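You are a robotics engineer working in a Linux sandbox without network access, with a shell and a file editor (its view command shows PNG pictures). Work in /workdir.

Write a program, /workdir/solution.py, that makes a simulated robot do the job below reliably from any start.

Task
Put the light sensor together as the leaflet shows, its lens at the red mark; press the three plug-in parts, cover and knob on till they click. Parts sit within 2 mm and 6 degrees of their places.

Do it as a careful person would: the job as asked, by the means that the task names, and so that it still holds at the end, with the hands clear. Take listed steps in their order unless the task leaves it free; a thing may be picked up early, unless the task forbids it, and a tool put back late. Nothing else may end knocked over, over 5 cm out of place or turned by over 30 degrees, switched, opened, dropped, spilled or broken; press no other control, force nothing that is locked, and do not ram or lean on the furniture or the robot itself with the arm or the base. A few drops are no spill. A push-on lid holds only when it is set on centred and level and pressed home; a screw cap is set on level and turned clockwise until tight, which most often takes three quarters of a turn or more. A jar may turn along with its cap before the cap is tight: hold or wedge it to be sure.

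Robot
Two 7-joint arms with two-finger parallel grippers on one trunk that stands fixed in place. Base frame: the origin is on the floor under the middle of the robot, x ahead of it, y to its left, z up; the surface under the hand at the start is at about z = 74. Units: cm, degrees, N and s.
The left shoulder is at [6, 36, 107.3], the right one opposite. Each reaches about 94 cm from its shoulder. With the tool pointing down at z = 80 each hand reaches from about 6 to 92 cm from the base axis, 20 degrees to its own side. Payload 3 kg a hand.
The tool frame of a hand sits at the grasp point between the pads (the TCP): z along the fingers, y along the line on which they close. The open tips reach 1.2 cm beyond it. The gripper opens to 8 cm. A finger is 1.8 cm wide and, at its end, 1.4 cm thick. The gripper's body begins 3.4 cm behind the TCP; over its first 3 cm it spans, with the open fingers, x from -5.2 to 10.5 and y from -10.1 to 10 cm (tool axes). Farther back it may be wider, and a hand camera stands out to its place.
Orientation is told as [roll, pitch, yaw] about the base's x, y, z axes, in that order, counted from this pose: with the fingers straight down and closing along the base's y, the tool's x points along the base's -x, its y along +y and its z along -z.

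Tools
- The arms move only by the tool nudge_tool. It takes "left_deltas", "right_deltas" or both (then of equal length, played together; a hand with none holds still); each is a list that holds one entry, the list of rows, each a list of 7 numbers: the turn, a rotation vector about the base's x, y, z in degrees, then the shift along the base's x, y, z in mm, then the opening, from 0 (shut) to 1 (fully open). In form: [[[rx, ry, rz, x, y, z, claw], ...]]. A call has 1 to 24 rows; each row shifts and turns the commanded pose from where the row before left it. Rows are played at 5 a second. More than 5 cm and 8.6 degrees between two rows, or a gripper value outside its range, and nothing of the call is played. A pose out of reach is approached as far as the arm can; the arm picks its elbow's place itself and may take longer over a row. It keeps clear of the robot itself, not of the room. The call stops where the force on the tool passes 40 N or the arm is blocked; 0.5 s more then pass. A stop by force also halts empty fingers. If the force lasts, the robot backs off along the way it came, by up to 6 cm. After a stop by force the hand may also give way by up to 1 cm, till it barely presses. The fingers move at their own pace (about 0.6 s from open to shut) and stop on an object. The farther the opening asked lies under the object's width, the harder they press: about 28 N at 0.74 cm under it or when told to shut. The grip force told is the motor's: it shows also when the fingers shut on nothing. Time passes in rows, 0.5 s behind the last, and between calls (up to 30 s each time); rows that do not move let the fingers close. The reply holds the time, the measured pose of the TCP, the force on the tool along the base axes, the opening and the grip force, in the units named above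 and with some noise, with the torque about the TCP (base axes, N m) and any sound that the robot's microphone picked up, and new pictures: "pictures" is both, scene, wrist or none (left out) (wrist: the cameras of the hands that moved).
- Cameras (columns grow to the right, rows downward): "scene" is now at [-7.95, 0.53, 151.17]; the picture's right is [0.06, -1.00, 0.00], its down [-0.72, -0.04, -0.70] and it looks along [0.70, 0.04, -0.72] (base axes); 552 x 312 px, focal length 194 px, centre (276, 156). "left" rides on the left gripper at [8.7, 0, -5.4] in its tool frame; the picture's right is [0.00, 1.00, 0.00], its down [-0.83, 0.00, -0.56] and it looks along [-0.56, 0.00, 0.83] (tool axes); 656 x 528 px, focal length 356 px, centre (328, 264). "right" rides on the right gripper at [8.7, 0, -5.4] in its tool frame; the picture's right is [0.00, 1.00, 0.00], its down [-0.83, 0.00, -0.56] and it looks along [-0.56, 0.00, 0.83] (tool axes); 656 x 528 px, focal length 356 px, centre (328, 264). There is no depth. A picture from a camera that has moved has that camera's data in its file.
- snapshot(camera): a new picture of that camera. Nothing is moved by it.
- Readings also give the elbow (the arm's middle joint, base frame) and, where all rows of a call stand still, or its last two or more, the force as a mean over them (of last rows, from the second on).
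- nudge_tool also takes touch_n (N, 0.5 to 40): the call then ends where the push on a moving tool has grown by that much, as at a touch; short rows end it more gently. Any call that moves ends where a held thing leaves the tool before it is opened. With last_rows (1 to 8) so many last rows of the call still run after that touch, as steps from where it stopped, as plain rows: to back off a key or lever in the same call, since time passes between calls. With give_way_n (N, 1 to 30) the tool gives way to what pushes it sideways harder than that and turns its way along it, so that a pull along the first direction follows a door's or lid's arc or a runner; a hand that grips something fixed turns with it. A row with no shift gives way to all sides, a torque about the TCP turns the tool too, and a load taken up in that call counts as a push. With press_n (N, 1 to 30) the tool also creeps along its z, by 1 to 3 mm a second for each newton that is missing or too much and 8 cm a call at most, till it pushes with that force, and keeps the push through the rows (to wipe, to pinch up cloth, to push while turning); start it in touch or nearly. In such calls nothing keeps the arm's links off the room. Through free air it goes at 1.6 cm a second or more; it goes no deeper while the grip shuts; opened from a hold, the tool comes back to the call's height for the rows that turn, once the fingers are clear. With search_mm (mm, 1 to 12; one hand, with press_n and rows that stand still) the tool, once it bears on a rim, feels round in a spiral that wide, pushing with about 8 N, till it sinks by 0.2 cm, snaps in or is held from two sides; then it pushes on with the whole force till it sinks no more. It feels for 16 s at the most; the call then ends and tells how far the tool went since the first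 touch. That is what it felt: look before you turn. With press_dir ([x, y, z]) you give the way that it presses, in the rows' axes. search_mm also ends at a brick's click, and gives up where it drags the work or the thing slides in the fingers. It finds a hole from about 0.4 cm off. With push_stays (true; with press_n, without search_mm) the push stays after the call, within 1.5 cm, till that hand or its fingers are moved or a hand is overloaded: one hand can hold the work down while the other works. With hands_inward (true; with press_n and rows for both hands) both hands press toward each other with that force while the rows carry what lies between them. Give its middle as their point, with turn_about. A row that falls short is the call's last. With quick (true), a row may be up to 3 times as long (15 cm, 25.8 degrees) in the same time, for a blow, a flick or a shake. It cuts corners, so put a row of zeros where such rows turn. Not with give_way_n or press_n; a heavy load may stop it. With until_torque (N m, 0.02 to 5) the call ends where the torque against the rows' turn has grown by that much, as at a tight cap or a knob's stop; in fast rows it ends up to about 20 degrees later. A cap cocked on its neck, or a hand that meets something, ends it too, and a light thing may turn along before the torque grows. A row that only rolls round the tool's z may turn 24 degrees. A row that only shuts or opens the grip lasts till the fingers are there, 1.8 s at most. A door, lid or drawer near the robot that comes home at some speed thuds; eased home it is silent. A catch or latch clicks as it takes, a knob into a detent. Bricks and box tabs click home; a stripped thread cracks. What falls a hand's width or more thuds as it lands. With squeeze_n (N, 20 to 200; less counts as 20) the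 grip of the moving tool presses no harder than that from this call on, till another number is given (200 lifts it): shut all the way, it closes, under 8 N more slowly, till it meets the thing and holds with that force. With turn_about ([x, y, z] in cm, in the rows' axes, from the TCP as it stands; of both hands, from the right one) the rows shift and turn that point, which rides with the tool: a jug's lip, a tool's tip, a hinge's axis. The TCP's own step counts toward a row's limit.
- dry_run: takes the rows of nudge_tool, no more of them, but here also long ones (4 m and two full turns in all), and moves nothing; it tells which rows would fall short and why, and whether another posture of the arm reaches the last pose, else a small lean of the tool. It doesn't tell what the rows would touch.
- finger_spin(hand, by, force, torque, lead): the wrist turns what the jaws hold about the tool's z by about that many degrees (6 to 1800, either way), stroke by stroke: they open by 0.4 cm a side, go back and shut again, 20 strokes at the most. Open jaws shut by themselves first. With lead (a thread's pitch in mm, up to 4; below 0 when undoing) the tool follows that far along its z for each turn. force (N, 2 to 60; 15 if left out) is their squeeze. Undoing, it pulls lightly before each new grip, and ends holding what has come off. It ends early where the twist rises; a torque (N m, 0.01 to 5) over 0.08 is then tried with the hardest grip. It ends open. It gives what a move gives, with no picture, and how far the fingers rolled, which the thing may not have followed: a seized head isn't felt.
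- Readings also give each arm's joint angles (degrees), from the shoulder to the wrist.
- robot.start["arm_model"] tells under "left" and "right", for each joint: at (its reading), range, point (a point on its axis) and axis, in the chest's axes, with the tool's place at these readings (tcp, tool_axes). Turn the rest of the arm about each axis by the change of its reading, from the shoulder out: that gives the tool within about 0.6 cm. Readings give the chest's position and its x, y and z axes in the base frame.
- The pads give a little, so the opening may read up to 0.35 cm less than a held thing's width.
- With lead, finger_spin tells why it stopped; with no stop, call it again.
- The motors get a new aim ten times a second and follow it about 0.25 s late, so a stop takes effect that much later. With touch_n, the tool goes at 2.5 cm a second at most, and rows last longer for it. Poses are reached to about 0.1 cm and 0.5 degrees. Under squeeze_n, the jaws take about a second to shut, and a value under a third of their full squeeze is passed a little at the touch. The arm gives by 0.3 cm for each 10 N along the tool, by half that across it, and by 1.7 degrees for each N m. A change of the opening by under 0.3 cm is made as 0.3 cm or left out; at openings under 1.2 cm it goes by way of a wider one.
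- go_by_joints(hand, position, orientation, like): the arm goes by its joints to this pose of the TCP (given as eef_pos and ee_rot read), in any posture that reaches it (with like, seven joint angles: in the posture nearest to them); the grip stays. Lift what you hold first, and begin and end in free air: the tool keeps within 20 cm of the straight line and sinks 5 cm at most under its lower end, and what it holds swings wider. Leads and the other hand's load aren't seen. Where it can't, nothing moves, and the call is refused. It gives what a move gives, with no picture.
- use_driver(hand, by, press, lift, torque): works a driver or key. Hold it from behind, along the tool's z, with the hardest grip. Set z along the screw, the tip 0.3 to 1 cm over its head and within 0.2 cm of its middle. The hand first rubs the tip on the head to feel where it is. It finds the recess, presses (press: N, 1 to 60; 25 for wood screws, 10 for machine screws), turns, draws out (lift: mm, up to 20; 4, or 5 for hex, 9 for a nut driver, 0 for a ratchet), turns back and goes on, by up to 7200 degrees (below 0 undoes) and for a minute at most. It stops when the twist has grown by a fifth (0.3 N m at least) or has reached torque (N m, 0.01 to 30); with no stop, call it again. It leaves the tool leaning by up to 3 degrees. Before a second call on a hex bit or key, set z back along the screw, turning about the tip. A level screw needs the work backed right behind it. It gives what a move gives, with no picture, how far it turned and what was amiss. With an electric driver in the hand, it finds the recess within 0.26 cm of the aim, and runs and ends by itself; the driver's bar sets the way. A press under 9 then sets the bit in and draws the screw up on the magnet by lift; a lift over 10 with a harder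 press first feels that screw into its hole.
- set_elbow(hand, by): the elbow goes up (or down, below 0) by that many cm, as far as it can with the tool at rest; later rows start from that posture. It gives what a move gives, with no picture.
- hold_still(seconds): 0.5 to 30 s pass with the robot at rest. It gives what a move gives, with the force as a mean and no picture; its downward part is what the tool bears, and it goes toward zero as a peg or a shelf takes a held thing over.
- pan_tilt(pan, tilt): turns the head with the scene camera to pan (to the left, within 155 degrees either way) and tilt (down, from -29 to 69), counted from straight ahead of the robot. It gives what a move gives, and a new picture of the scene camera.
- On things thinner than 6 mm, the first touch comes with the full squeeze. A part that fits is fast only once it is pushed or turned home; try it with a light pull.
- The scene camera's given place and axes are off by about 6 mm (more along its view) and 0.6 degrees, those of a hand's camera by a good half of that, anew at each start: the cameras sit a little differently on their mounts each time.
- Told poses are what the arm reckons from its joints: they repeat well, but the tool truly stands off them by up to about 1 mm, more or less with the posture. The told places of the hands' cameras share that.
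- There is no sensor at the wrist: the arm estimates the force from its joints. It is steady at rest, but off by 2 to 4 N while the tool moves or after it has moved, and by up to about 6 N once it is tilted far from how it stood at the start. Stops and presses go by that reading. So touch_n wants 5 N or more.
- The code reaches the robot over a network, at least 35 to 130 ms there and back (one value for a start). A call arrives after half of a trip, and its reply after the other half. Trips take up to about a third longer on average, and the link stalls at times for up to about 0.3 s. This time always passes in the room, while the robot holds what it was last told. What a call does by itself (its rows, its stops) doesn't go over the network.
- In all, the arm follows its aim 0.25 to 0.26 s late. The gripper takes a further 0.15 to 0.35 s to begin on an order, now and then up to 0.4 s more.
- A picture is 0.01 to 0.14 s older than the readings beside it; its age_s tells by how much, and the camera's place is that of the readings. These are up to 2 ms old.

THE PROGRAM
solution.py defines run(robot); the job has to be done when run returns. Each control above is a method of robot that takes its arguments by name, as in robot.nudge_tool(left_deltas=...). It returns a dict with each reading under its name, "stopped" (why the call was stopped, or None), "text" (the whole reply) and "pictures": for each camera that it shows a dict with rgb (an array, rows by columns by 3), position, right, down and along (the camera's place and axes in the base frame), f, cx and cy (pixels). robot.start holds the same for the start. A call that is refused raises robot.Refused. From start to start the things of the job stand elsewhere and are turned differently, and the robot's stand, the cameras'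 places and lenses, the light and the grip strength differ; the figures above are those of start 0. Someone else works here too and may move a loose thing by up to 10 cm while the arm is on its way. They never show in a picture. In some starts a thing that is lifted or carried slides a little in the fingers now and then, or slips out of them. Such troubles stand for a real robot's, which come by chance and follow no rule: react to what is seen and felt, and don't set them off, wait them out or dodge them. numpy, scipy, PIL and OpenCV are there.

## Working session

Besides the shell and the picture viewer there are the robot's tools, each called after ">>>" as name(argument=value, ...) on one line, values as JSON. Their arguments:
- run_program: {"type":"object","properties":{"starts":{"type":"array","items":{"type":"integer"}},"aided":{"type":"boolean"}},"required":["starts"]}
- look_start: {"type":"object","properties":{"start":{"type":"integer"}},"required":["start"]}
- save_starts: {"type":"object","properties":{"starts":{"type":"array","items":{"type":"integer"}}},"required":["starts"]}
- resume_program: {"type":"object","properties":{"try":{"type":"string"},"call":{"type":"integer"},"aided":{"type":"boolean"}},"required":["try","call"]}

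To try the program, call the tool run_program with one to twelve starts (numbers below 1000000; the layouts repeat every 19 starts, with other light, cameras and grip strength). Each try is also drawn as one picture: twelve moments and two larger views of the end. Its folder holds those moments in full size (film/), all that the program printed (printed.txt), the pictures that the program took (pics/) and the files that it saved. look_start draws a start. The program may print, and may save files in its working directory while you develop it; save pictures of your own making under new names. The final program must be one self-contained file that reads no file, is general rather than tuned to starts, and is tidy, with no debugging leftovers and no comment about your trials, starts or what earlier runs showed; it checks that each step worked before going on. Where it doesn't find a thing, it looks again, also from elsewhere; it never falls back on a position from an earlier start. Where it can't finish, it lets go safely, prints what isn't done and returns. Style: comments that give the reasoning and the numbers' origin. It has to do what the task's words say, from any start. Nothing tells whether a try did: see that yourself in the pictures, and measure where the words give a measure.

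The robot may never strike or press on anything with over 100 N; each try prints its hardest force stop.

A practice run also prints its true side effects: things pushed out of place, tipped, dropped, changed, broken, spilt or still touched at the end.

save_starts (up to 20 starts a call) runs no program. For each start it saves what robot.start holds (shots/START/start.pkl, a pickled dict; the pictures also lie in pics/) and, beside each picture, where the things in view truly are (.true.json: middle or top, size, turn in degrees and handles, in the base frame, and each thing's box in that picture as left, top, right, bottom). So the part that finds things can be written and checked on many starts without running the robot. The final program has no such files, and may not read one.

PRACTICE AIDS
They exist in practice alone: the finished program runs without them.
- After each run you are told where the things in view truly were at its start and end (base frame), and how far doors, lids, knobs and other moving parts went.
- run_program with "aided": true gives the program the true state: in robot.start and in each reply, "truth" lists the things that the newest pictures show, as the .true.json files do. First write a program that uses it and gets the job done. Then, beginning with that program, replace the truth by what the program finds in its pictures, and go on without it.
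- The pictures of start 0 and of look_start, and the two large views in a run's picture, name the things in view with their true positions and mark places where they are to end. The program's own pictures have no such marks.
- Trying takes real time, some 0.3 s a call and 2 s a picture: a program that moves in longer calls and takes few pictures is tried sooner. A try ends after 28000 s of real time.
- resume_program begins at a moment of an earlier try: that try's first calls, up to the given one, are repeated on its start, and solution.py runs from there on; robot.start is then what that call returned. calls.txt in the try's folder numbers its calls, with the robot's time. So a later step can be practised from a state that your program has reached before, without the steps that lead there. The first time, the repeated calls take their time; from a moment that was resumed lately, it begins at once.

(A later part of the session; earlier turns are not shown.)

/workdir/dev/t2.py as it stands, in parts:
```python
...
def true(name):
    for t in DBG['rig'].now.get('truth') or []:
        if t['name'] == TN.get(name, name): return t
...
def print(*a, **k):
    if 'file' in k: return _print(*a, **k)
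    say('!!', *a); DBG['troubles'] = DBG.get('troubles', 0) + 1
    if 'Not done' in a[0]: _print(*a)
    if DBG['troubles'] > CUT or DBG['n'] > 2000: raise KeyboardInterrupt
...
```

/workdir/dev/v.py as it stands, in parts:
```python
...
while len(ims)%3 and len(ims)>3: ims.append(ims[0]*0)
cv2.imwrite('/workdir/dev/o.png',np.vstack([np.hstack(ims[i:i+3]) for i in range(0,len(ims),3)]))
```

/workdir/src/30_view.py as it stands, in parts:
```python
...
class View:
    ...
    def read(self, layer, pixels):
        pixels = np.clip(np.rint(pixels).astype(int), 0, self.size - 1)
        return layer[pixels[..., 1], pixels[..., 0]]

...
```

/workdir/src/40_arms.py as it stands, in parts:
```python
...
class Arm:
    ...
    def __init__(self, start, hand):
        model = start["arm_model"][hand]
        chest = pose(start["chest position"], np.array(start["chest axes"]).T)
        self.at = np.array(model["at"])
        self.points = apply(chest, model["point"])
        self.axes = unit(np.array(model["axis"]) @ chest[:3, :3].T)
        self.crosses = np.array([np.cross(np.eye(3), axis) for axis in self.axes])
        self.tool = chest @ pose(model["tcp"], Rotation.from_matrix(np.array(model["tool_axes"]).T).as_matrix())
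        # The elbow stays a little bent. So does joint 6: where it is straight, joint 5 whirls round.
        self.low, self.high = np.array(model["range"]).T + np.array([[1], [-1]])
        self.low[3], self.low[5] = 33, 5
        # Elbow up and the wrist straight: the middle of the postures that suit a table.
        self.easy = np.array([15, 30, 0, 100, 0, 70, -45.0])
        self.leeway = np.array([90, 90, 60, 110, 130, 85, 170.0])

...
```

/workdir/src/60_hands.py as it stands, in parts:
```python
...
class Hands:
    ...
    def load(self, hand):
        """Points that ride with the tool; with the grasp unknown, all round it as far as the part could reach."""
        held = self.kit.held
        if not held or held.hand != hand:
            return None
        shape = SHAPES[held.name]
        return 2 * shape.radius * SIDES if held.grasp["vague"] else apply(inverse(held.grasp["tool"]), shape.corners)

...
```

>>> run_program(starts=[66,67,68,69,70,71,72,73,74,75])

```text
start 66: the program ran to its end; ended at 1131 s after 681 calls; force stops 0; side effects: none; picture: runs/020_start66/film.png
truly, at the start (base frame, cm): lens panel middle [79.1, -0.3, 75.2], turned -178.0 degrees; socket panel middle [63.0, 22.2, 75.7], turned 160.0 degrees; circuit board middle [75.5, 16.4, 76.9], turned 177.0 degrees; relay middle [75.6, 8.5, 75.5], turned -136.0 degrees; blade fuse middle [79.7, 11.3, 75.1], turned -3.0 degrees; terminal plug middle [69.4, -14.9, 75.3], turned 115.0 degrees; sensor cover middle [65.0, -7.3, 76.1], turned 171.0 degrees; trimmer knob middle [73.9, 4.9, 75.4], turned -87.0 degrees; grey t-shirt middle [65.7, 51.7, 78.4], its own corners (two of the hem, then the upper outer ends) [[66.6, 42.3, 74.4], [63.8, 52.7, 74.2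], [78.6, 43.6, 75.2], [59.8, 44.8, 74.1]], the middle of its top edge [69.0, 62.7, 74.4], 12% lying open; sensor base middle [69.0, 4.0, 76.7], turned -90.0 degrees; yellow cloth middle [61.6, -43.0, 75.7], its own corners [[71.7, -40.4, 74.8], [69.6, -48.5, 74.1], [56.4, -46.5, 74.1], [56.7, -32.9, 74.1]], 29% lying open; sensor kit board middle [69.0, 4.0, 75.1], turned -90.0 degrees
truly, at the end (base frame, cm): socket panel middle [69.1, -1.7, 76.8], turned -89.0 degrees; sensor cover middle [69.1, 3.9, 77.6], turned 90.0 degrees; trimmer knob middle [69.1, 4.0, 79.7], turned -160.0 degrees; grey t-shirt middle [65.7, 51.7, 78.4], its own corners (two of the hem, then the upper outer ends) [[66.6, 42.3, 74.4], [63.8, 52.7, 74.2], [78.6, 43.6, 75.2], [59.8, 44.8, 74.1]], the middle of its top edge [69.0, 62.7, 74.4], 12% lying open; yellow cloth middle [61.6, -43.0, 75.7], its own corners [[71.7, -40.4, 74.8], [69.6, -48.5, 74.1], [56.4, -46.5, 74.1], [56.7, -32.9, 74.1]], 29% lying open; folded grey t-shirt middle [50.4, 78.1, 76.9], turned -89.0 degrees; folded grey t-shirt middle [50.9, 78.7, 75.0], turned -91.0 degrees

start 67: the program ran to its end; ended at 1085 s after 651 calls; force stops 0; side effects: none; picture: runs/020_start67/film.png
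truly, at the start (base frame, cm): lens panel middle [70.5, 6.6, 75.2], turned 84.0 degrees; socket panel middle [61.1, 4.9, 75.7], turned 53.0 degrees; circuit board middle [73.6, -6.9, 76.9], turned -87.0 degrees; relay middle [62.6, 8.6, 75.5], turned -60.0 degrees; blade fuse middle [66.5, -16.1, 75.1], turned -77.0 degrees; terminal plug middle [71.4, -17.7, 75.3], turned -89.0 degrees; sensor cover middle [60.6, -23.0, 76.1], turned 96.0 degrees; trimmer knob middle [74.6, 1.5, 75.4], turned 168.0 degrees; sensor base middle [64.0, -6.0, 76.7], turned -90.0 degrees; sensor kit board middle [64.0, -6.0, 75.1], turned -90.0 degrees; yellow cloth middle [56.6, -53.0, 75.7], its own corners [[66.7, -50.4, 74.8], [64.6, -58.5, 74.1], [51.4, -56.5, 74.1], [51.7, -42.9, 74.1]], 29% lying open; grey t-shirt middle [60.7, 41.7, 78.4], its own corners (two of the hem, then the upper outer ends) [[61.6, 32.3, 74.4], [58.8, 42.7, 74.2], [73.6, 33.6, 75.2], [54.8, 34.8, 74.1]], the middle of its top edge [64.0, 52.7, 74.4], 12% lying open; sensor leaflet middle [90.9, 1.8, 87.3], turned -93.0 degrees
truly, at the end (base frame, cm): lens panel middle [64.1, -0.8, 76.8], turned -90.0 degrees; circuit board middle [64.1, -6.1, 77.7], turned -90.0 degrees; sensor cover middle [64.1, -6.1, 77.6], turned 90.0 degrees; trimmer knob middle [64.1, -6.1, 79.7], turned 65.0 degrees; grey t-shirt middle [60.7, 41.7, 78.4], its own corners (two of the hem, then the upper outer ends) [[61.6, 32.3, 74.4], [58.8, 42.7, 74.2], [73.6, 33.6, 75.2], [54.8, 34.8, 74.1]], the middle of its top edge [64.0, 52.7, 74.4], 12% lying open; yellow cloth middle [56.6, -53.0, 75.7], its own corners [[66.7, -50.4, 74.8], [64.6, -58.5, 74.1], [51.4, -56.5, 74.1], [51.7, -42.9, 74.1]], 29% lying open; folded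 grey t-shirt middle [45.4, 68.1, 76.9], turned -89.0 degrees; folded grey t-shirt middle [45.9, 68.7, 75.0], turned -91.0 degrees

start 68: the program ran to its end; ended at 1359 s after 777 calls; force stops 0; side effects: none; picture: runs/020_start68/film.png
truly, at the start (base frame, cm): lens panel middle [74.3, 16.7, 75.2], turned 7.0 degrees; socket panel middle [78.1, 14.4, 75.7], turned -2.0 degrees; circuit board middle [65.3, 12.1, 76.9], turned -161.0 degrees; relay middle [74.2, 3.1, 75.5], turned -21.0 degrees; blade fuse middle [78.5, -22.8, 75.1], turned 37.0 degrees; terminal plug middle [78.3, -2.7, 75.3], turned 2.0 degrees; sensor cover middle [64.3, -21.2, 76.1], turned -103.0 degrees; trimmer knob middle [78.4, -14.1, 75.4], turned -177.0 degrees; yellow cloth middle [61.6, -47.9, 75.7], its own corners [[71.7, -45.4, 74.8], [69.6, -53.4, 74.1], [56.4, -51.5, 74.1], [56.7, -37.9, 74.1]], 29% lying open; grey t-shirt middle [65.7, 46.7, 78.4], its own corners (two of the hem, then the upper outer ends) [[66.6, 37.3, 74.4], [63.8, 47.8, 74.2], [78.6, 38.7, 75.2], [59.7, 39.8, 74.1]], the middle of its top edge [68.9, 57.8, 74.4], 12% lying open; sensor base middle [69.0, -1.0, 76.7], turned -90.0 degrees; sensor kit board middle [69.0, -1.0, 75.1], turned -90.0 degrees
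truly, at the end (base frame, cm): socket panel middle [69.1, -6.6, 76.8], turned -90.0 degrees; sensor cover middle [69.0, -0.9, 77.6], turned -90.0 degrees; grey t-shirt middle [65.7, 46.7, 78.4], its own corners (two of the hem, then the upper outer ends) [[66.6, 37.3, 74.4], [63.8, 47.8, 74.2], [78.6, 38.7, 75.2], [59.7, 39.8, 74.1]], the middle of its top edge [68.9, 57.8, 74.4], 12% lying open; yellow cloth middle [61.6, -47.9, 75.7], its own corners [[71.7, -45.4, 74.8], [69.6, -53.4, 74.1], [56.4, -51.5, 74.1], [56.7, -37.9, 74.1]], 29% lying open; folded grey t-shirt middle [50.3, 73.1, 76.9], turned -89.0 degrees; folded grey t-shirt middle [50.9, 73.8, 75.0], turned -91.0 degrees
plug: the right arm can't reach there
plug: the right arm can't reach there
plug: the right arm can't reach there

start 69: the program ran to its end; ended at 1150 s after 692 calls; force stops 0; side effects: none; picture: runs/020_start69/film.png
truly, at the start (base frame, cm): lens panel middle [76.7, 10.0, 75.2], turned 60.0 degrees; socket panel middle [65.0, 23.8, 76.5], turned -90.0 degrees; circuit board middle [75.0, 18.4, 77.6], turned -144.0 degrees; relay middle [67.0, 13.7, 75.5], turned 3.0 degrees; blade fuse middle [75.5, -2.3, 75.1], turned 138.0 degrees; terminal plug middle [81.7, -4.2, 74.5], turned -30.0 degrees; sensor cover middle [64.8, -15.9, 76.1], turned -146.0 degrees; trimmer knob middle [71.8, -6.3, 75.4], turned 124.0 degrees; yellow cloth middle [61.6, -42.9, 75.7], its own corners [[71.7, -40.4, 74.8], [69.6, -48.4, 74.1], [56.4, -46.5, 74.1], [56.7, -32.9, 74.1]], 29% lying open; sensor base middle [69.0, 4.0, 76.7], turned -90.0 degrees; grey t-shirt middle [65.7, 51.7, 78.4], its own corners (two of the hem, then the upper outer ends)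 [[66.5, 42.3, 74.4], [63.8, 52.8, 74.2], [78.6, 43.7, 75.2], [59.7, 44.8, 74.1]], the middle of its top edge [68.9, 62.8, 74.4], 12% lying open; sensor kit board middle [69.0, 4.0, 75.1], turned -90.0 degrees
truly, at the end (base frame, cm): lens panel middle [69.1, 9.4, 76.8], turned -90.0 degrees; socket panel middle [69.1, -1.6, 76.8], turned -90.0 degrees; circuit board middle [69.0, 4.0, 77.7], turned -90.0 degrees; relay middle [69.0, 6.5, 77.0], turned 90.0 degrees; blade fuse middle [69.0, 2.5, 76.8], turned -90.0 degrees; terminal plug middle [69.0, 0.7, 76.9], turned 90.0 degrees; sensor cover middle [69.1, 4.1, 77.6], turned -90.0 degrees; trimmer knob middle [69.0, 4.0, 79.7], turned -114.0 degrees; grey t-shirt middle [65.7, 51.7, 78.4], its own corners (two of the hem, then the upper outer ends) [[66.5, 42.3, 74.4], [63.8, 52.8, 74.2], [78.6, 43.7, 75.2], [59.7, 44.8, 74.1]], the middle of its top edge [68.9, 62.8, 74.4], 12% lying open; yellow cloth middle [61.6, -42.9, 75.7], its own corners [[71.7, -40.4, 74.8], [69.6, -48.4, 74.1], [56.4, -46.5, 74.1], [56.7, -32.9, 74.1]], 29% lying open; folded grey t-shirt middle [50.3, 78.1, 76.9], turned -89.0 degrees; folded grey t-shirt middle [50.9, 78.8, 75.0], turned -91.0 degrees

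start 70: the program ran to its end; ended at 1027 s after 622 calls; force stops 0; side effects: none; picture: runs/020_start70/film.png
truly, at the start (base frame, cm): lens panel middle [78.5, 19.9, 76.5], turned -90.0 degrees; socket panel middle [71.1, 12.6, 75.7], turned -50.0 degrees; circuit board middle [78.5, 11.5, 77.7], turned -90.0 degrees; relay middle [81.1, -17.1, 75.5], turned -88.0 degrees; blade fuse middle [84.5, 8.3, 75.1], turned -16.0 degrees; terminal plug middle [76.1, -20.4, 75.3], turned -70.0 degrees; sensor cover middle [72.6, -14.0, 76.1], turned -15.0 degrees; trimmer knob middle [79.8, -5.8, 75.4], turned -124.0 degrees; sensor base middle [74.0, -1.0, 76.7], turned -90.0 degrees; sensor kit board middle [74.0, -1.0, 75.1], turned -90.0 degrees; grey t-shirt middle [70.7, 46.7, 78.4], its own corners (two of the hem, then the upper outer ends) [[71.6, 37.3, 74.4], [68.8, 47.7, 74.2], [83.6, 38.6, 75.2], [64.8, 39.8, 74.1]], the middle of its top edge [74.0, 57.7, 74.4], 12% lying open; yellow cloth middle [66.6, -48.0, 75.7], its own corners [[76.7, -45.4, 74.8], [74.6, -53.5, 74.1], [61.4, -51.5, 74.1], [61.7, -37.9, 74.1]], 29% lying open
truly, at the end (base frame, cm): socket panel middle [74.1, -6.6, 76.8], turned -90.0 degrees; circuit board middle [74.1, -0.9, 77.7], turned -90.0 degrees; relay middle [74.1, 1.5, 77.0], turned 90.0 degrees; blade fuse middle [74.1, -2.5, 76.8], turned 90.0 degrees; terminal plug middle [74.1, -4.2, 76.9], turned -90.0 degrees; sensor cover middle [74.1, -1.0, 77.6], turned 90.0 degrees; trimmer knob middle [74.1, -0.9, 79.7], turned -133.0 degrees; grey t-shirt middle [70.7, 46.7, 78.4], its own corners (two of the hem, then the upper outer ends) [[71.6, 37.3, 74.4], [68.8, 47.7, 74.2], [83.6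, 38.6, 75.2], [64.8, 39.8, 74.1]], the middle of its top edge [74.0, 57.7, 74.4], 12% lying open; yellow cloth middle [66.6, -48.0, 75.7], its own corners [[76.7, -45.4, 74.8], [74.6, -53.5, 74.1], [61.4, -51.5, 74.1], [61.7, -37.9, 74.1]], 29% lying open; folded grey t-shirt middle [55.4, 73.1, 76.9], turned -89.0 degrees; folded grey t-shirt middle [55.9, 73.7, 75.0], turned -91.0 degrees
socket panel: the left arm can't reach there

start 71: the program ran to its end; ended at 1240 s after 729 calls; force stops 1, the hardest at 40 N; side effects: none; picture: runs/020_start71/film.png
truly, at the start (base frame, cm): lens panel middle [70.4, -2.2, 75.2], turned -140.0 degrees; socket panel middle [65.1, 13.8, 75.7], turned 23.0 degrees; circuit board middle [72.7, 14.5, 77.3], turned 174.0 degrees; relay middle [74.8, -11.9, 75.5], turned -142.0 degrees; blade fuse middle [69.6, -13.7, 75.1], turned -164.0 degrees; terminal plug middle [73.0, -15.5, 75.3], turned -79.0 degrees; sensor cover middle [59.6, -21.9, 76.1], turned -176.0 degrees; trimmer knob middle [69.7, 6.9, 75.4], turned 101.0 degrees; sensor base middle [64.0, -1.0, 76.7], turned -90.0 degrees; sensor kit board middle [64.0, -1.0, 75.1], turned -90.0 degrees; grey t-shirt middle [60.7, 46.7, 78.4], its own corners (two of the hem, then the upper outer ends) [[61.6, 37.3, 74.4], [58.8, 47.8, 74.2], [73.6, 38.7, 75.2], [54.7, 39.8, 74.1]], the middle of its top edge [63.9, 57.8, 74.4], 12% lying open; yellow cloth middle [56.6, -47.9, 75.7], its own corners [[66.7, -45.4, 74.8], [64.6, -53.4, 74.1], [51.4, -51.5, 74.1], [51.7, -37.9, 74.1]], 29% lying open
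truly, at the end (base frame, cm): socket panel middle [64.1, -6.7, 76.8], turned -90.0 degrees; sensor cover middle [64.1, -1.0, 77.6], turned -90.0 degrees; trimmer knob middle [64.1, -1.1, 79.7], turned 86.0 degrees; grey t-shirt middle [60.7, 46.7, 78.4], its own corners (two of the hem, then the upper outer ends) [[61.6, 37.3, 74.4], [58.8, 47.8, 74.2], [73.6, 38.7, 75.2], [54.7, 39.8, 74.1]], the middle of its top edge [63.9, 57.8, 74.4], 12% lying open; yellow cloth middle [56.6, -47.9, 75.7], its own corners [[66.7, -45.4, 74.8], [64.6, -53.4, 74.1], [51.4, -51.5, 74.1], [51.7, -37.9, 74.1]], 29% lying open; folded grey t-shirt middle [45.3, 73.1, 76.9], turned -89.0 degrees; folded grey t-shirt middle [45.9, 73.8, 75.0], turned -91.0 degrees
knob: the fingers didn't close on the knob as planned

start 72: the program ran to its end; ended at 1248 s after 734 calls; force stops 0; side effects: none; picture: runs/020_start72/film.png
truly, at the start (base frame, cm): lens panel middle [79.7, -0.1, 75.2], turned -176.0 degrees; socket panel middle [65.0, 23.8, 76.5], turned -90.0 degrees; circuit board middle [68.2, 16.4, 76.9], turned 1.0 degrees; relay middle [82.0, 13.7, 74.7], turned -77.0 degrees; blade fuse middle [79.2, -5.2, 75.1], turned -80.0 degrees; terminal plug middle [79.7, 5.0, 75.3], turned -8.0 degrees; sensor cover middle [65.4, -12.1, 76.1], turned -116.0 degrees; trimmer knob middle [63.8, 11.3, 75.4], turned -166.0 degrees; yellow cloth middle [61.6, -42.9, 75.7], its own corners [[71.7, -40.4, 74.8], [69.6, -48.4, 74.1], [56.4, -46.5, 74.1], [56.7, -32.9, 74.1]], 29% lying open; sensor base middle [69.0, 4.0, 76.7], turned -90.0 degrees; sensor kit board middle [69.0, 4.0, 75.1], turned -90.0 degrees; grey t-shirt middle [65.7, 51.7, 78.4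], its own corners (two of the hem, then the upper outer ends) [[66.5, 42.3, 74.4], [63.8, 52.8, 74.2], [78.6, 43.7, 75.2], [59.7, 44.8, 74.1]], the middle of its top edge [68.9, 62.8, 74.4], 12% lying open; sensor leaflet middle [93.2, -1.1, 87.3], turned -90.0 degrees
truly, at the end (base frame, cm): circuit board middle [69.0, 4.1, 77.7], turned -90.0 degrees; sensor cover middle [69.0, 4.1, 77.6], turned -90.0 degrees; trimmer knob middle [69.0, 4.1, 79.7], turned -165.0 degrees; grey t-shirt middle [65.7, 51.7, 78.4], its own corners (two of the hem, then the upper outer ends) [[66.5, 42.3, 74.4], [63.8, 52.8, 74.2], [78.6, 43.7, 75.2], [59.7, 44.8, 74.1]], the middle of its top edge [68.9, 62.8, 74.4], 12% lying open; yellow cloth middle [61.6, -42.9, 75.7], its own corners [[71.7, -40.4, 74.8], [69.6, -48.4, 74.1], [56.4, -46.5, 74.1], [56.7, -32.9, 74.1]], 29% lying open; folded grey t-shirt middle [50.3, 78.1, 76.9], turned -89.0 degrees; folded grey t-shirt middle [50.9, 78.8, 75.0], turned -91.0 degrees

start 73: the program ran to its end; ended at 1276 s after 750 calls; force stops 0; side effects: none; picture: runs/020_start73/film.png
truly, at the start (base frame, cm): lens panel middle [63.7, 6.3, 75.2], turned 3.0 degrees; socket panel middle [79.4, 14.7, 75.7], turned -18.0 degrees; circuit board middle [73.5, 16.5, 77.7], turned -90.0 degrees; relay middle [66.6, -6.9, 75.5], turned 104.0 degrees; blade fuse middle [73.8, -2.8, 75.1], turned 52.0 degrees; terminal plug middle [81.2, 0.8, 74.9], turned 16.0 degrees; sensor cover middle [65.9, -16.6, 76.1], turned 71.0 degrees; trimmer knob middle [75.2, 9.1, 75.4], turned -73.0 degrees; yellow cloth middle [61.6, -42.9, 75.7], its own corners [[71.7, -40.4, 74.8], [69.6, -48.4, 74.1], [56.4, -46.5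, 74.1], [56.7, -32.9, 74.1]], 29% lying open; sensor base middle [69.0, 4.0, 76.7], turned -90.0 degrees; sensor kit board middle [69.0, 4.0, 75.1], turned -90.0 degrees; grey t-shirt middle [65.7, 51.7, 78.4], its own corners (two of the hem, then the upper outer ends) [[66.5, 42.3, 74.4], [63.8, 52.8, 74.2], [78.6, 43.7, 75.2], [59.7, 44.8, 74.1]], the middle of its top edge [68.9, 62.8, 74.4], 12% lying open; sensor leaflet middle [96.2, 7.6, 87.3], turned -87.0 degrees
truly, at the end (base frame, cm): socket panel middle [69.1, -1.6, 76.8], turned -90.0 degrees; sensor cover middle [69.1, 4.0, 77.6], turned -90.0 degrees; trimmer knob middle [69.1, 4.0, 79.7], turned -37.0 degrees; grey t-shirt middle [65.7, 51.7, 78.4], its own corners (two of the hem, then the upper outer ends) [[66.5, 42.3, 74.4], [63.8, 52.8, 74.2], [78.6, 43.7, 75.2], [59.7, 44.8, 74.1]], the middle of its top edge [68.9, 62.8, 74.4], 12% lying open; yellow cloth middle [61.6, -42.9, 75.7], its own corners [[71.7, -40.4, 74.8], [69.6, -48.4, 74.1], [56.4, -46.5, 74.1], [56.7, -32.9, 74.1]], 29% lying open; folded grey t-shirt middle [50.3, 78.1, 76.9], turned -89.0 degrees; folded grey t-shirt middle [50.9, 78.8, 75.0], turned -91.0 degrees
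cover: stopped in row 4 (right hand): the held thing left the tool; the commanded pose is now the measured one
cover: the cover isn't where it was thought to be

start 74: the program ran to its end; ended at 1140 s after 658 calls; force stops 0; side effects: none; picture: runs/020_start74/film.png
truly, at the start (base frame, cm): lens panel middle [73.9, 8.3, 75.2], turned -178.0 degrees; socket panel middle [71.5, -3.4, 75.7], turned -61.0 degrees; circuit board middle [65.3, 16.6, 77.4], turned -117.0 degrees; relay middle [71.2, -6.8, 75.5], turned 127.0 degrees; blade fuse middle [73.3, -14.2, 75.1], turned 177.0 degrees; terminal plug middle [76.3, -12.8, 74.5], turned -160.0 degrees; sensor cover middle [59.9, -9.9, 76.1], turned -129.0 degrees; trimmer knob middle [58.8, 22.5, 75.4], turned 11.0 degrees; yellow cloth middle [56.6, -42.9, 75.7], its own corners [[66.7, -40.4, 74.8], [64.6, -48.4, 74.1], [51.4, -46.5, 74.1], [51.7, -32.9, 74.1]], 29% lying open; grey t-shirt middle [60.7, 51.7, 78.4], its own corners (two of the hem, then the upper outer ends) [[61.5, 42.3, 74.4], [58.8, 52.8, 74.2], [73.6, 43.7, 75.2], [54.7, 44.8, 74.1]], the middle of its top edge [63.9, 62.8, 74.4], 12% lying open; sensor base middle [64.0, 4.0, 76.7], turned -90.0 degrees; sensor kit board middle [64.0, 4.0, 75.1], turned -90.0 degrees
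truly, at the end (base frame, cm): socket panel middle [64.1, -1.7, 76.8], turned -90.0 degrees; sensor cover middle [64.1, 4.0, 77.6], turned -90.0 degrees; trimmer knob middle [64.1, 3.9, 79.7], turned 24.0 degrees; grey t-shirt middle [60.7, 51.7, 78.4], its own corners (two of the hem, then the upper outer ends) [[61.5, 42.3, 74.4], [58.8, 52.8, 74.2], [73.6, 43.7, 75.2], [54.7, 44.8, 74.1]], the middle of its top edge [63.9, 62.8, 74.4], 12% lying open; yellow cloth middle [56.6, -42.9, 75.7], its own corners [[66.7, -40.4, 74.8], [64.6, -48.4, 74.1], [51.4, -46.5, 74.1], [51.7, -32.9, 74.1]], 29% lying open; folded grey t-shirt middle [45.3, 78.1, 76.9], turned -89.0 degrees; folded grey t-shirt middle [45.9, 78.8, 75.0], turned -91.0 degrees
fuse: the fuse isn't where it was thought to be

start 75: the program ran to its end; ended at 1205 s after 743 calls; force stops 0; side effects: none; picture: runs/020_start75/film.png
truly, at the start (base frame, cm): lens panel middle [62.1, 15.9, 75.2], turned 32.0 degrees; socket panel middle [78.6, 19.7, 75.0], turned -177.0 degrees; circuit board middle [68.5, 11.5, 77.7], turned -90.0 degrees; relay middle [71.9, 0.4, 75.5], turned -47.0 degrees; blade fuse middle [72.1, -15.5, 75.1], turned -78.0 degrees; terminal plug middle [68.4, -9.1, 75.3], turned -11.0 degrees; sensor cover middle [59.1, -19.5, 76.1], turned 94.0 degrees; trimmer knob middle [61.8, 7.9, 75.4], turned 169.0 degrees; yellow cloth middle [56.6, -47.9, 75.7], its own corners [[66.7, -45.4, 74.8], [64.6, -53.4, 74.1], [51.4, -51.5, 74.1], [51.7, -37.9, 74.1]], 29% lying open; sensor base middle [64.0, -1.0, 76.7], turned -90.0 degrees; sensor kit board middle [64.0, -1.0, 75.1], turned -90.0 degrees; grey t-shirt middle [60.7, 46.7, 78.4], its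 own corners (two of the hem, then the upper outer ends) [[61.6, 37.3, 74.4], [58.8, 47.8, 74.2], [73.6, 38.7, 75.2], [54.7, 39.8, 74.1]], the middle of its top edge [63.9, 57.8, 74.4], 12% lying open; sensor leaflet middle [90.6, 3.5, 87.3], turned -87.0 degrees
truly, at the end (base frame, cm): circuit board middle [64.1, -0.9, 77.7], turned -90.0 degrees; sensor cover middle [64.1, -1.0, 77.6], turned 90.0 degrees; trimmer knob middle [64.1, -0.9, 79.7], turned -161.0 degrees; grey t-shirt middle [60.7, 46.7, 78.4], its own corners (two of the hem, then the upper outer ends) [[61.6, 37.3, 74.4], [58.8, 47.8, 74.2], [73.6, 38.7, 75.2], [54.7, 39.8, 74.1]], the middle of its top edge [63.9, 57.8, 74.4], 12% lying open; yellow cloth middle [56.6, -47.9, 75.7], its own corners [[66.7, -45.4, 74.8], [64.6, -53.4, 74.1], [51.4, -51.5, 74.1], [51.7, -37.9, 74.1]], 29% lying open; folded grey t-shirt middle [45.3, 73.1, 76.9], turned -89.0 degrees; folded grey t-shirt middle [45.9, 73.8, 75.0], turned -91.0 degrees
socket panel: the socket panel has moved
```

```bash
cd /workdir; head -c 1200 runs/020_start71/calls.txt; echo; for s in 66 67 68 69 70 71 72 73 74 75; do echo $s snaps $(grep -c -i "snap\b\|click" runs/020_start$s/calls.txt) thuds $(grep -c -i thud runs/020_start$s/calls.txt) pics $(ls runs/020_start$s/pics | wc -l); done; ls runs/020_start71/pics | head -8; cat runs/020_start71/printed.txt
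```

```text
1 0.4 s dry_run
2 3.4 s nudge_tool
3 3.6 s dry_run
4 7.0 s nudge_tool
5 8.0 s nudge_tool
6 8.2 s dry_run
7 11.6 s nudge_tool
8 12.6 s nudge_tool
9 12.8 s dry_run
10 16.3 s nudge_tool
11 17.3 s nudge_tool
12 17.5 s dry_run
13 21.3 s nudge_tool
14 22.3 s nudge_tool
15 22.4 s dry_run
16 27.8 s nudge_tool
17 29.2 s nudge_tool
18 30.5 s go_by_joints
19 30.7 s dry_run
20 34.7 s nudge_tool
21 35.7 s nudge_tool
22 35.9 s dry_run
23 39.3 s nudge_tool
24 40.2 s nudge_tool
25 40.5 s dry_run
26 44.0 s nudge_tool
27 45.0 s nudge_tool
28 45.3 s dry_run
29 49.1 s nudge_tool
30 50.0 s nudge_tool
31 75.6 s dry_run
32 81.0 s nudge_tool
33 82.4 s nudge_tool
34 83.6 s go_by_joints
35 84.0 s dry_run
36 87.6 s nudge_tool
37 88.5 s nudge_tool
38 88.9 s dry_run
39 94.1 s nudge_tool
40 95.1 s nudge_tool
41 95.5 s dry_run
42 100.3 s nudge_tool
43 101.2 s nudge_tool
44 105.0 s dry_run
45 107.9 s nudge_tool
46 108.9 s nudge_tool
47 111.2 s nudge_tool
48 111.9 s nudge_tool
49 112.7 s nudge_tool
50 113.5 s nudge_tool
51 114.2 s nudge_tool
52 115.0 s nudge_tool
53 120.4 s nudge_tool
54 122.2 s nudge_tool
55 123.6 s nudge_tool
56 124.6 s nudge_tool
57 125.0 s dry_run
58 129.2 s nudge_tool
59 130.2 s nudge_tool
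60
66 snaps 0 thuds 0 pics 248
67 snaps 0 thuds 0 pics 240
68 snaps 0 thuds 0 pics 294
69 snaps 0 thuds 0 pics 252
70 snaps 0 thuds 0 pics 230
71 snaps 0 thuds 0 pics 276
72 snaps 0 thuds 0 pics 258
73 snaps 0 thuds 0 pics 270
74 snaps 0 thuds 0 pics 246
75 snaps 0 thuds 0 pics 272
000_left.json
000_left.png
000_right.json
000_right.png
000_scene.json
000_scene.png
006_left.json
006_left.png
knob: the fingers didn't close on the knob as planned
```

View /workdir/runs/020_start68/film.png

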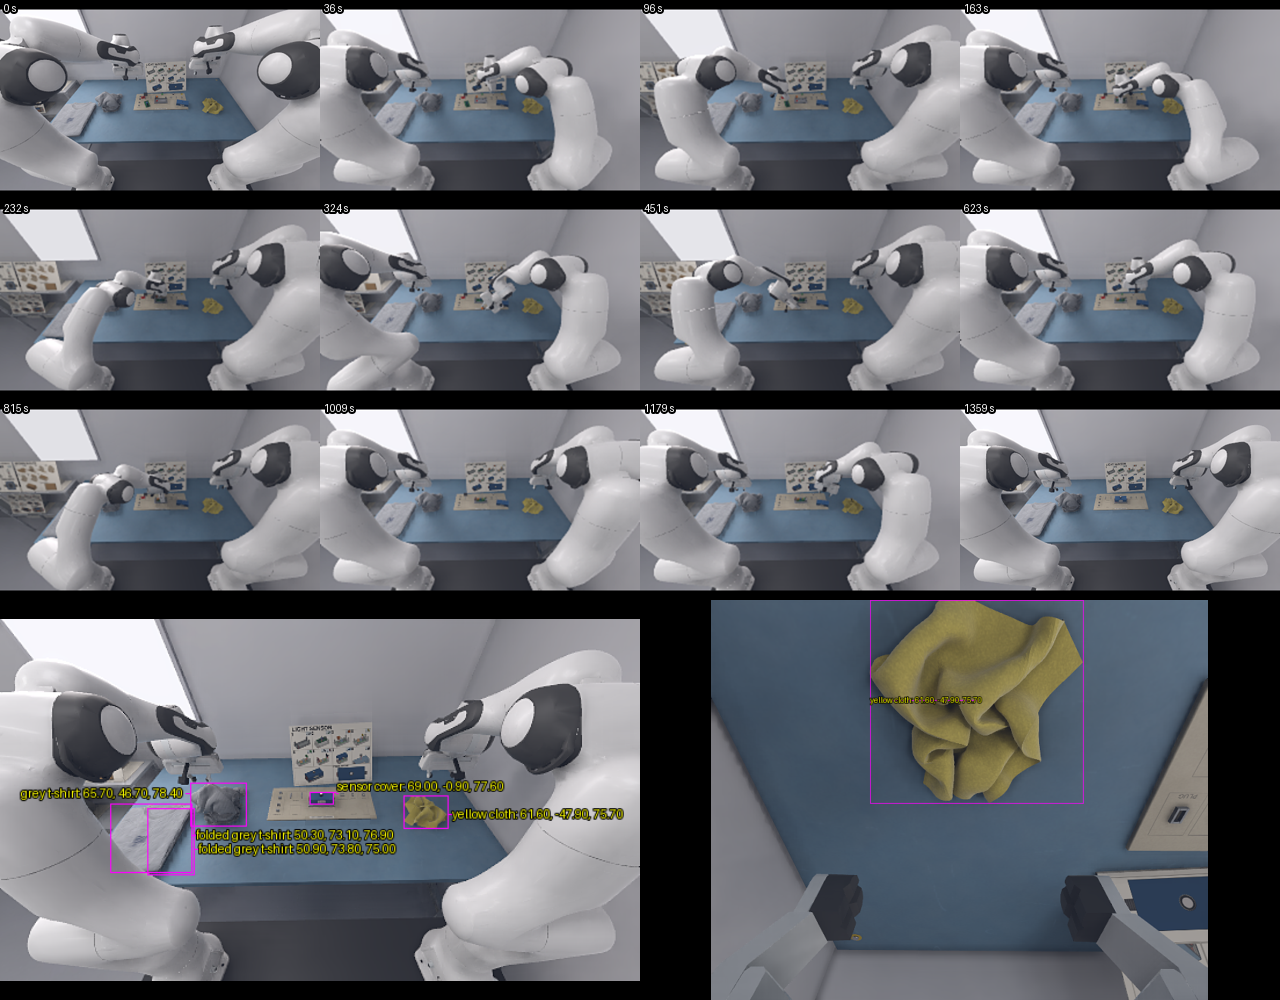

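```bash
cd /workdir; cat runs/020_start71/pics/006_left.json; echo; cat > dev/sheet.py <<'E'
# sheet.py RUN first|last : zoomed close-ups of the sensor from the program's own pictures
import sys, glob, json, re, cv2, numpy as np
run, mode = sys.argv[1], sys.argv[2]
KIT = json.load(open('/workdir/dev/kitxy.json'))
ims = []
for d in sorted(glob.glob(f'/workdir/runs/{run}_start*'), key=lambda d: int(d.split('start')[1])):
    s = int(d.split('start')[1]); c = np.r_[KIT[str(s % 19)], 77.5]
    cand = []
    for j in sorted(glob.glob(d + '/pics/*_[lr]*.json'), key=lambda j: int(j.split('/')[-1].split('_')[0])):
        if 'true' in j: continue
        m = json.load(open(j)); m = m.get('camera', m)
        p = c - m['position']; z = p @ m['along']; u = p @ m['right'] / z * m['f'] + m['cx']; v = p @ m['down'] / z * m['f'] + m['cy']
        if z < 5 or z > 24 or not (130 < u < 526 and 200 < v < 470): continue
        im = cv2.imread(j[:-4] + 'png'); k = z / m['f'] * 16 / 400
        M = np.array([[k ** -1 * (z / m['f']) ** 2 * 0 + 1, 0, 0], [0, 1, 0]])
        sc = 400 / (16 * m['f'] / z)
        cr = cv2.warpAffine(im, np.array([[sc, 0, 200 - sc * u], [0, sc, 170 - sc * v]]), (400, 340), flags=cv2.INTER_CUBIC)
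        mid = cr[140:200, 170:230].reshape(-1, 3).astype(float); blue = ((mid[:, 0] > 1.35 * mid[:, 2] + 5) & (mid[:, 0] > 1.12 * mid[:, 1])).mean()
        cand.append((j.split('/')[-1][:-5], cr, blue))
    if mode == 'last': pick = cand[-2:]
    else:
        i = len(cand) - 1
        while i > 0 and (cand[i][2] > 0.15 or cand[i - 1][2] > 0.15 or i > len(cand) - 8): i -= 1
        pick = cand[i - 1:i + 1]
    for n, cr, _ in pick:
        cr = (255 * (cr / 255) ** 0.75).astype(np.uint8); cv2.putText(cr, f'{s} {n}', (4, 18), 0, .6, (0, 0, 255), 2); ims.append(cr)
while len(ims) % 4: ims.append(ims[0] * 0)
cv2.imwrite('/workdir/dev/o.png', np.vstack([np.hstack(ims[i:i + 4]) for i in range(0, len(ims), 4)]))
E
python - <<'E'
import json,glob
K={}
for s in range(0,60):
    for f in glob.glob(f'/workdir/shots/{s}/pics/*.true.json'):
        t=json.load(open(f)); t=t if isinstance(t,list) else t.get('things',t)
        for x in t:
            if x['name'] in('sensor base','sensor kit board'): K[str(s%19)]=x['centre'][:2]
print(len(K),K); json.dump(K,open('/workdir/dev/kitxy.json','w'))
E
python dev/sheet.py 020 last
```

```text
{"position": [62.12, -2.25, 95.6], "right": [-0.9391, 0.3437, 0.0022], "down": [0.2855, 0.7766, 0.5616], "along": [0.1913, 0.528, -0.8274], "f": 355.7, "cx": 328.0, "cy": 264.0, "age_s": 0.047}
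19 {'0': [69.0, -1.0], '1': [69.0, -1.0], '2': [64.0, -1.0], '3': [64.0, 9.0], '4': [64.0, -1.0], '5': [69.0, -6.0], '6': [64.0, -1.0], '7': [64.0, 9.0], '8': [64.0, -1.0], '9': [69.0, 4.0], '10': [64.0, -6.0], '11': [69.0, -1.0], '12': [69.0, 4.0], '13': [74.0, -1.0], '14': [64.0, -1.0], '15': [69.0, 4.0], '16': [69.0, 4.0], '17': [64.0, 4.0], '18': [64.0, -1.0]}
```

View /workdir/dev/o.png

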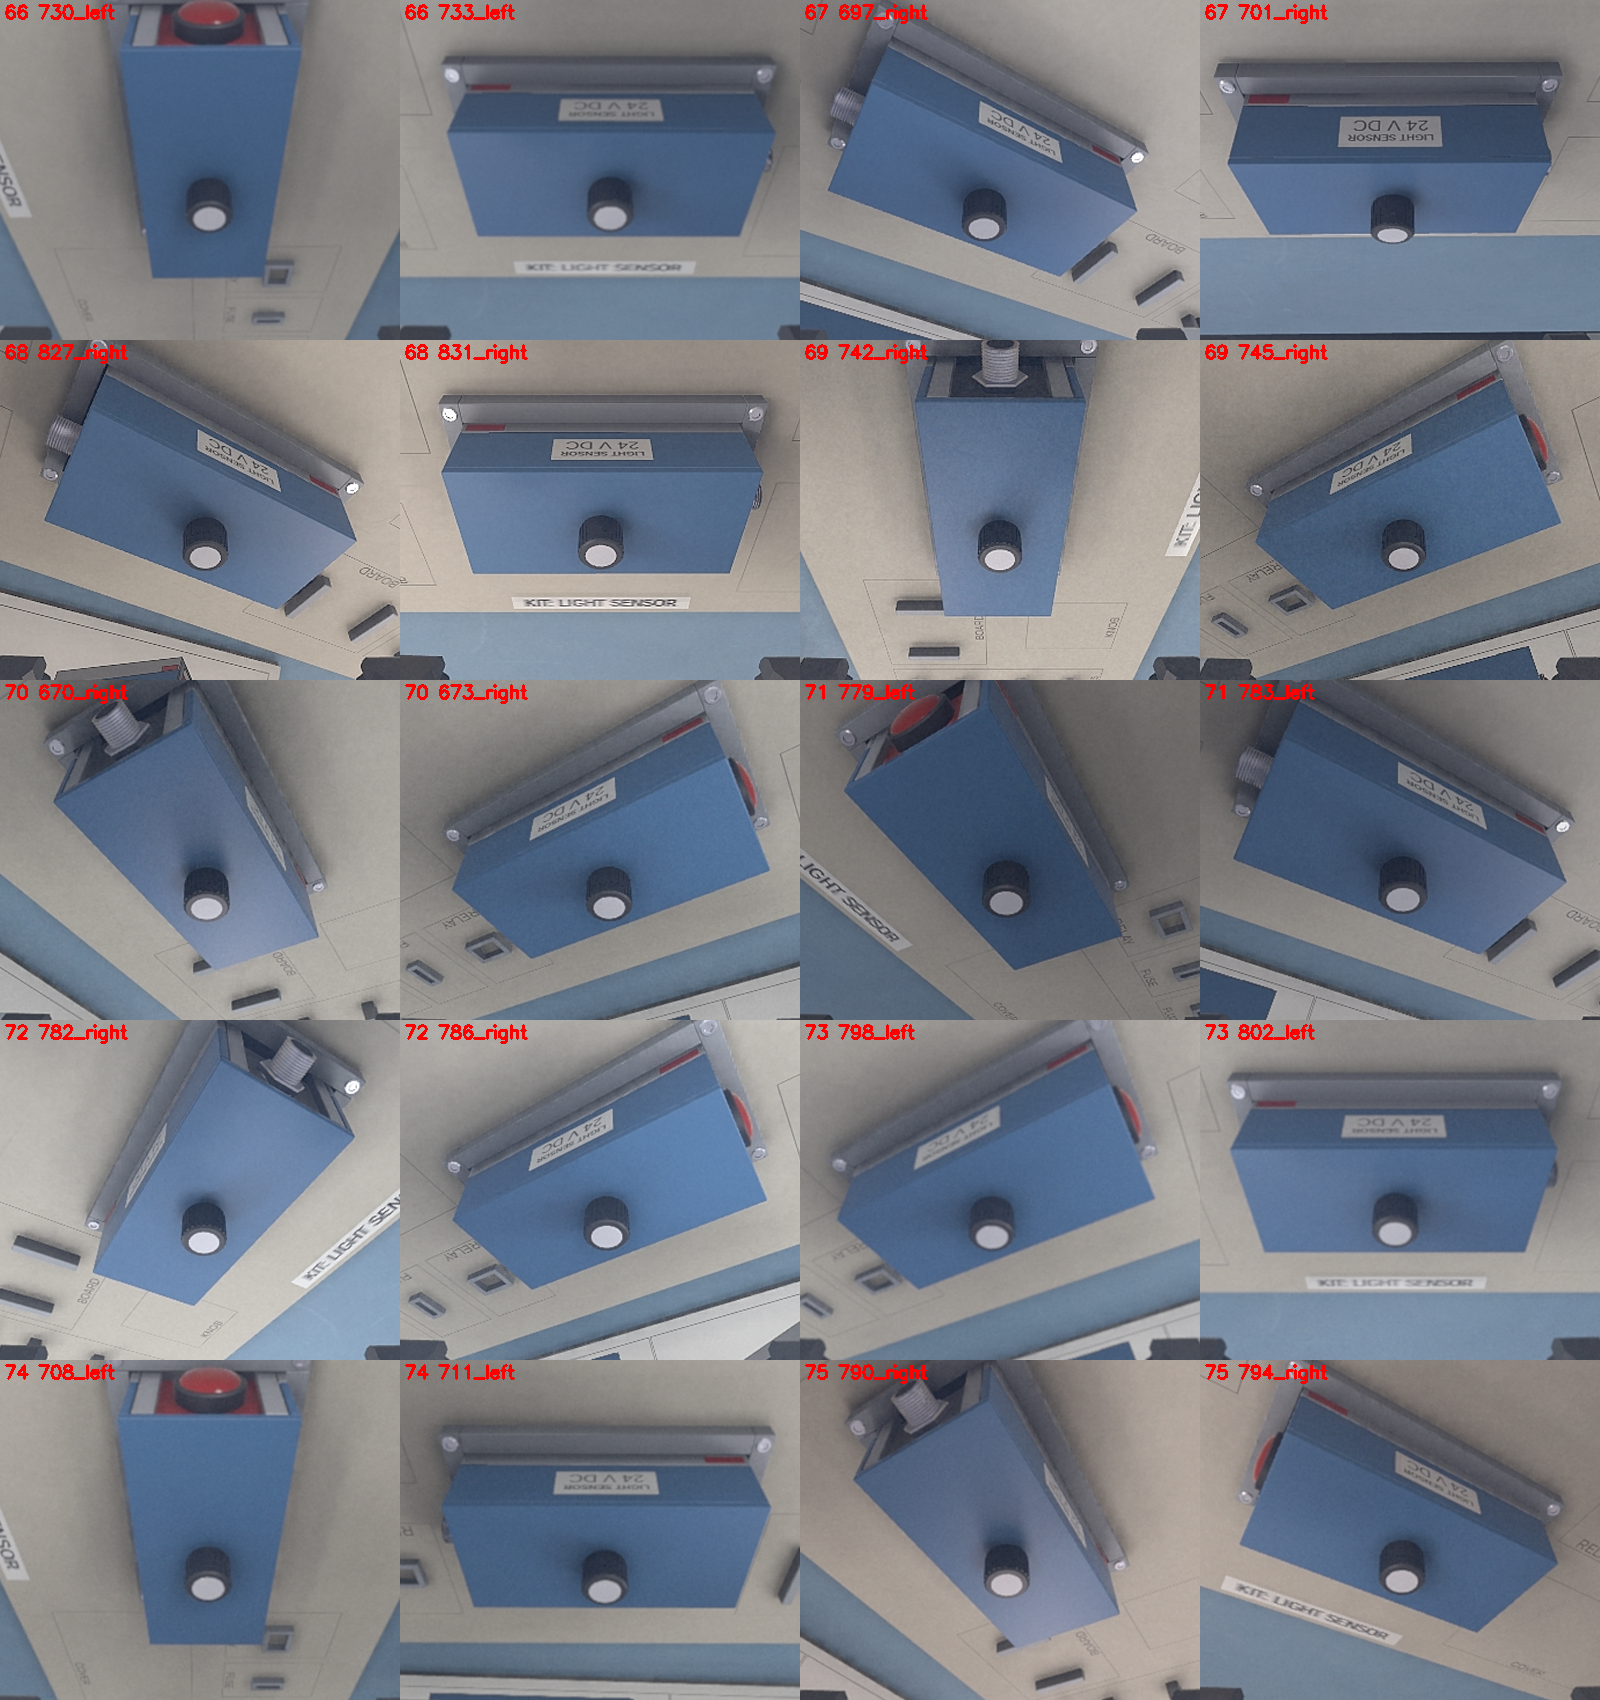

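```bash
cd /workdir; python - <<'E'
import re
s=open('dev/sheet.py').read()
s=s.replace("""        i = len(cand) - 1
        while i > 0 and (cand[i][2] > 0.15 or cand[i - 1][2] > 0.15 or i > len(cand) - 8): i -= 1
        pick = cand[i - 1:i + 1]""","""        def green(cr):
            m = cr[100:240, 130:270].reshape(-1, 3).astype(float)
            return ((m[:, 1] > 1.2 * m[:, 2] + 3) & (m[:, 1] > 1.1 * m[:, 0])).mean()
        def blue(cr):
            m = cr[60:280, 80:320].reshape(-1, 3).astype(float)
            return ((m[:, 0] > 1.6 * m[:, 2] + 5) & (m[:, 0] > 1.2 * m[:, 1])).mean()
        pick = [c for c in cand if green(c[1]) > 0.04 and blue(c[1]) < 0.05][-2:]""").replace("not (130 < u < 526 and 200 < v < 470)","not (100 < u < 556 and 120 < v < 490)")
open('dev/sheet.py','w').write(s)
E
python dev/sheet.py 020 first
```

```text
(no output)
```

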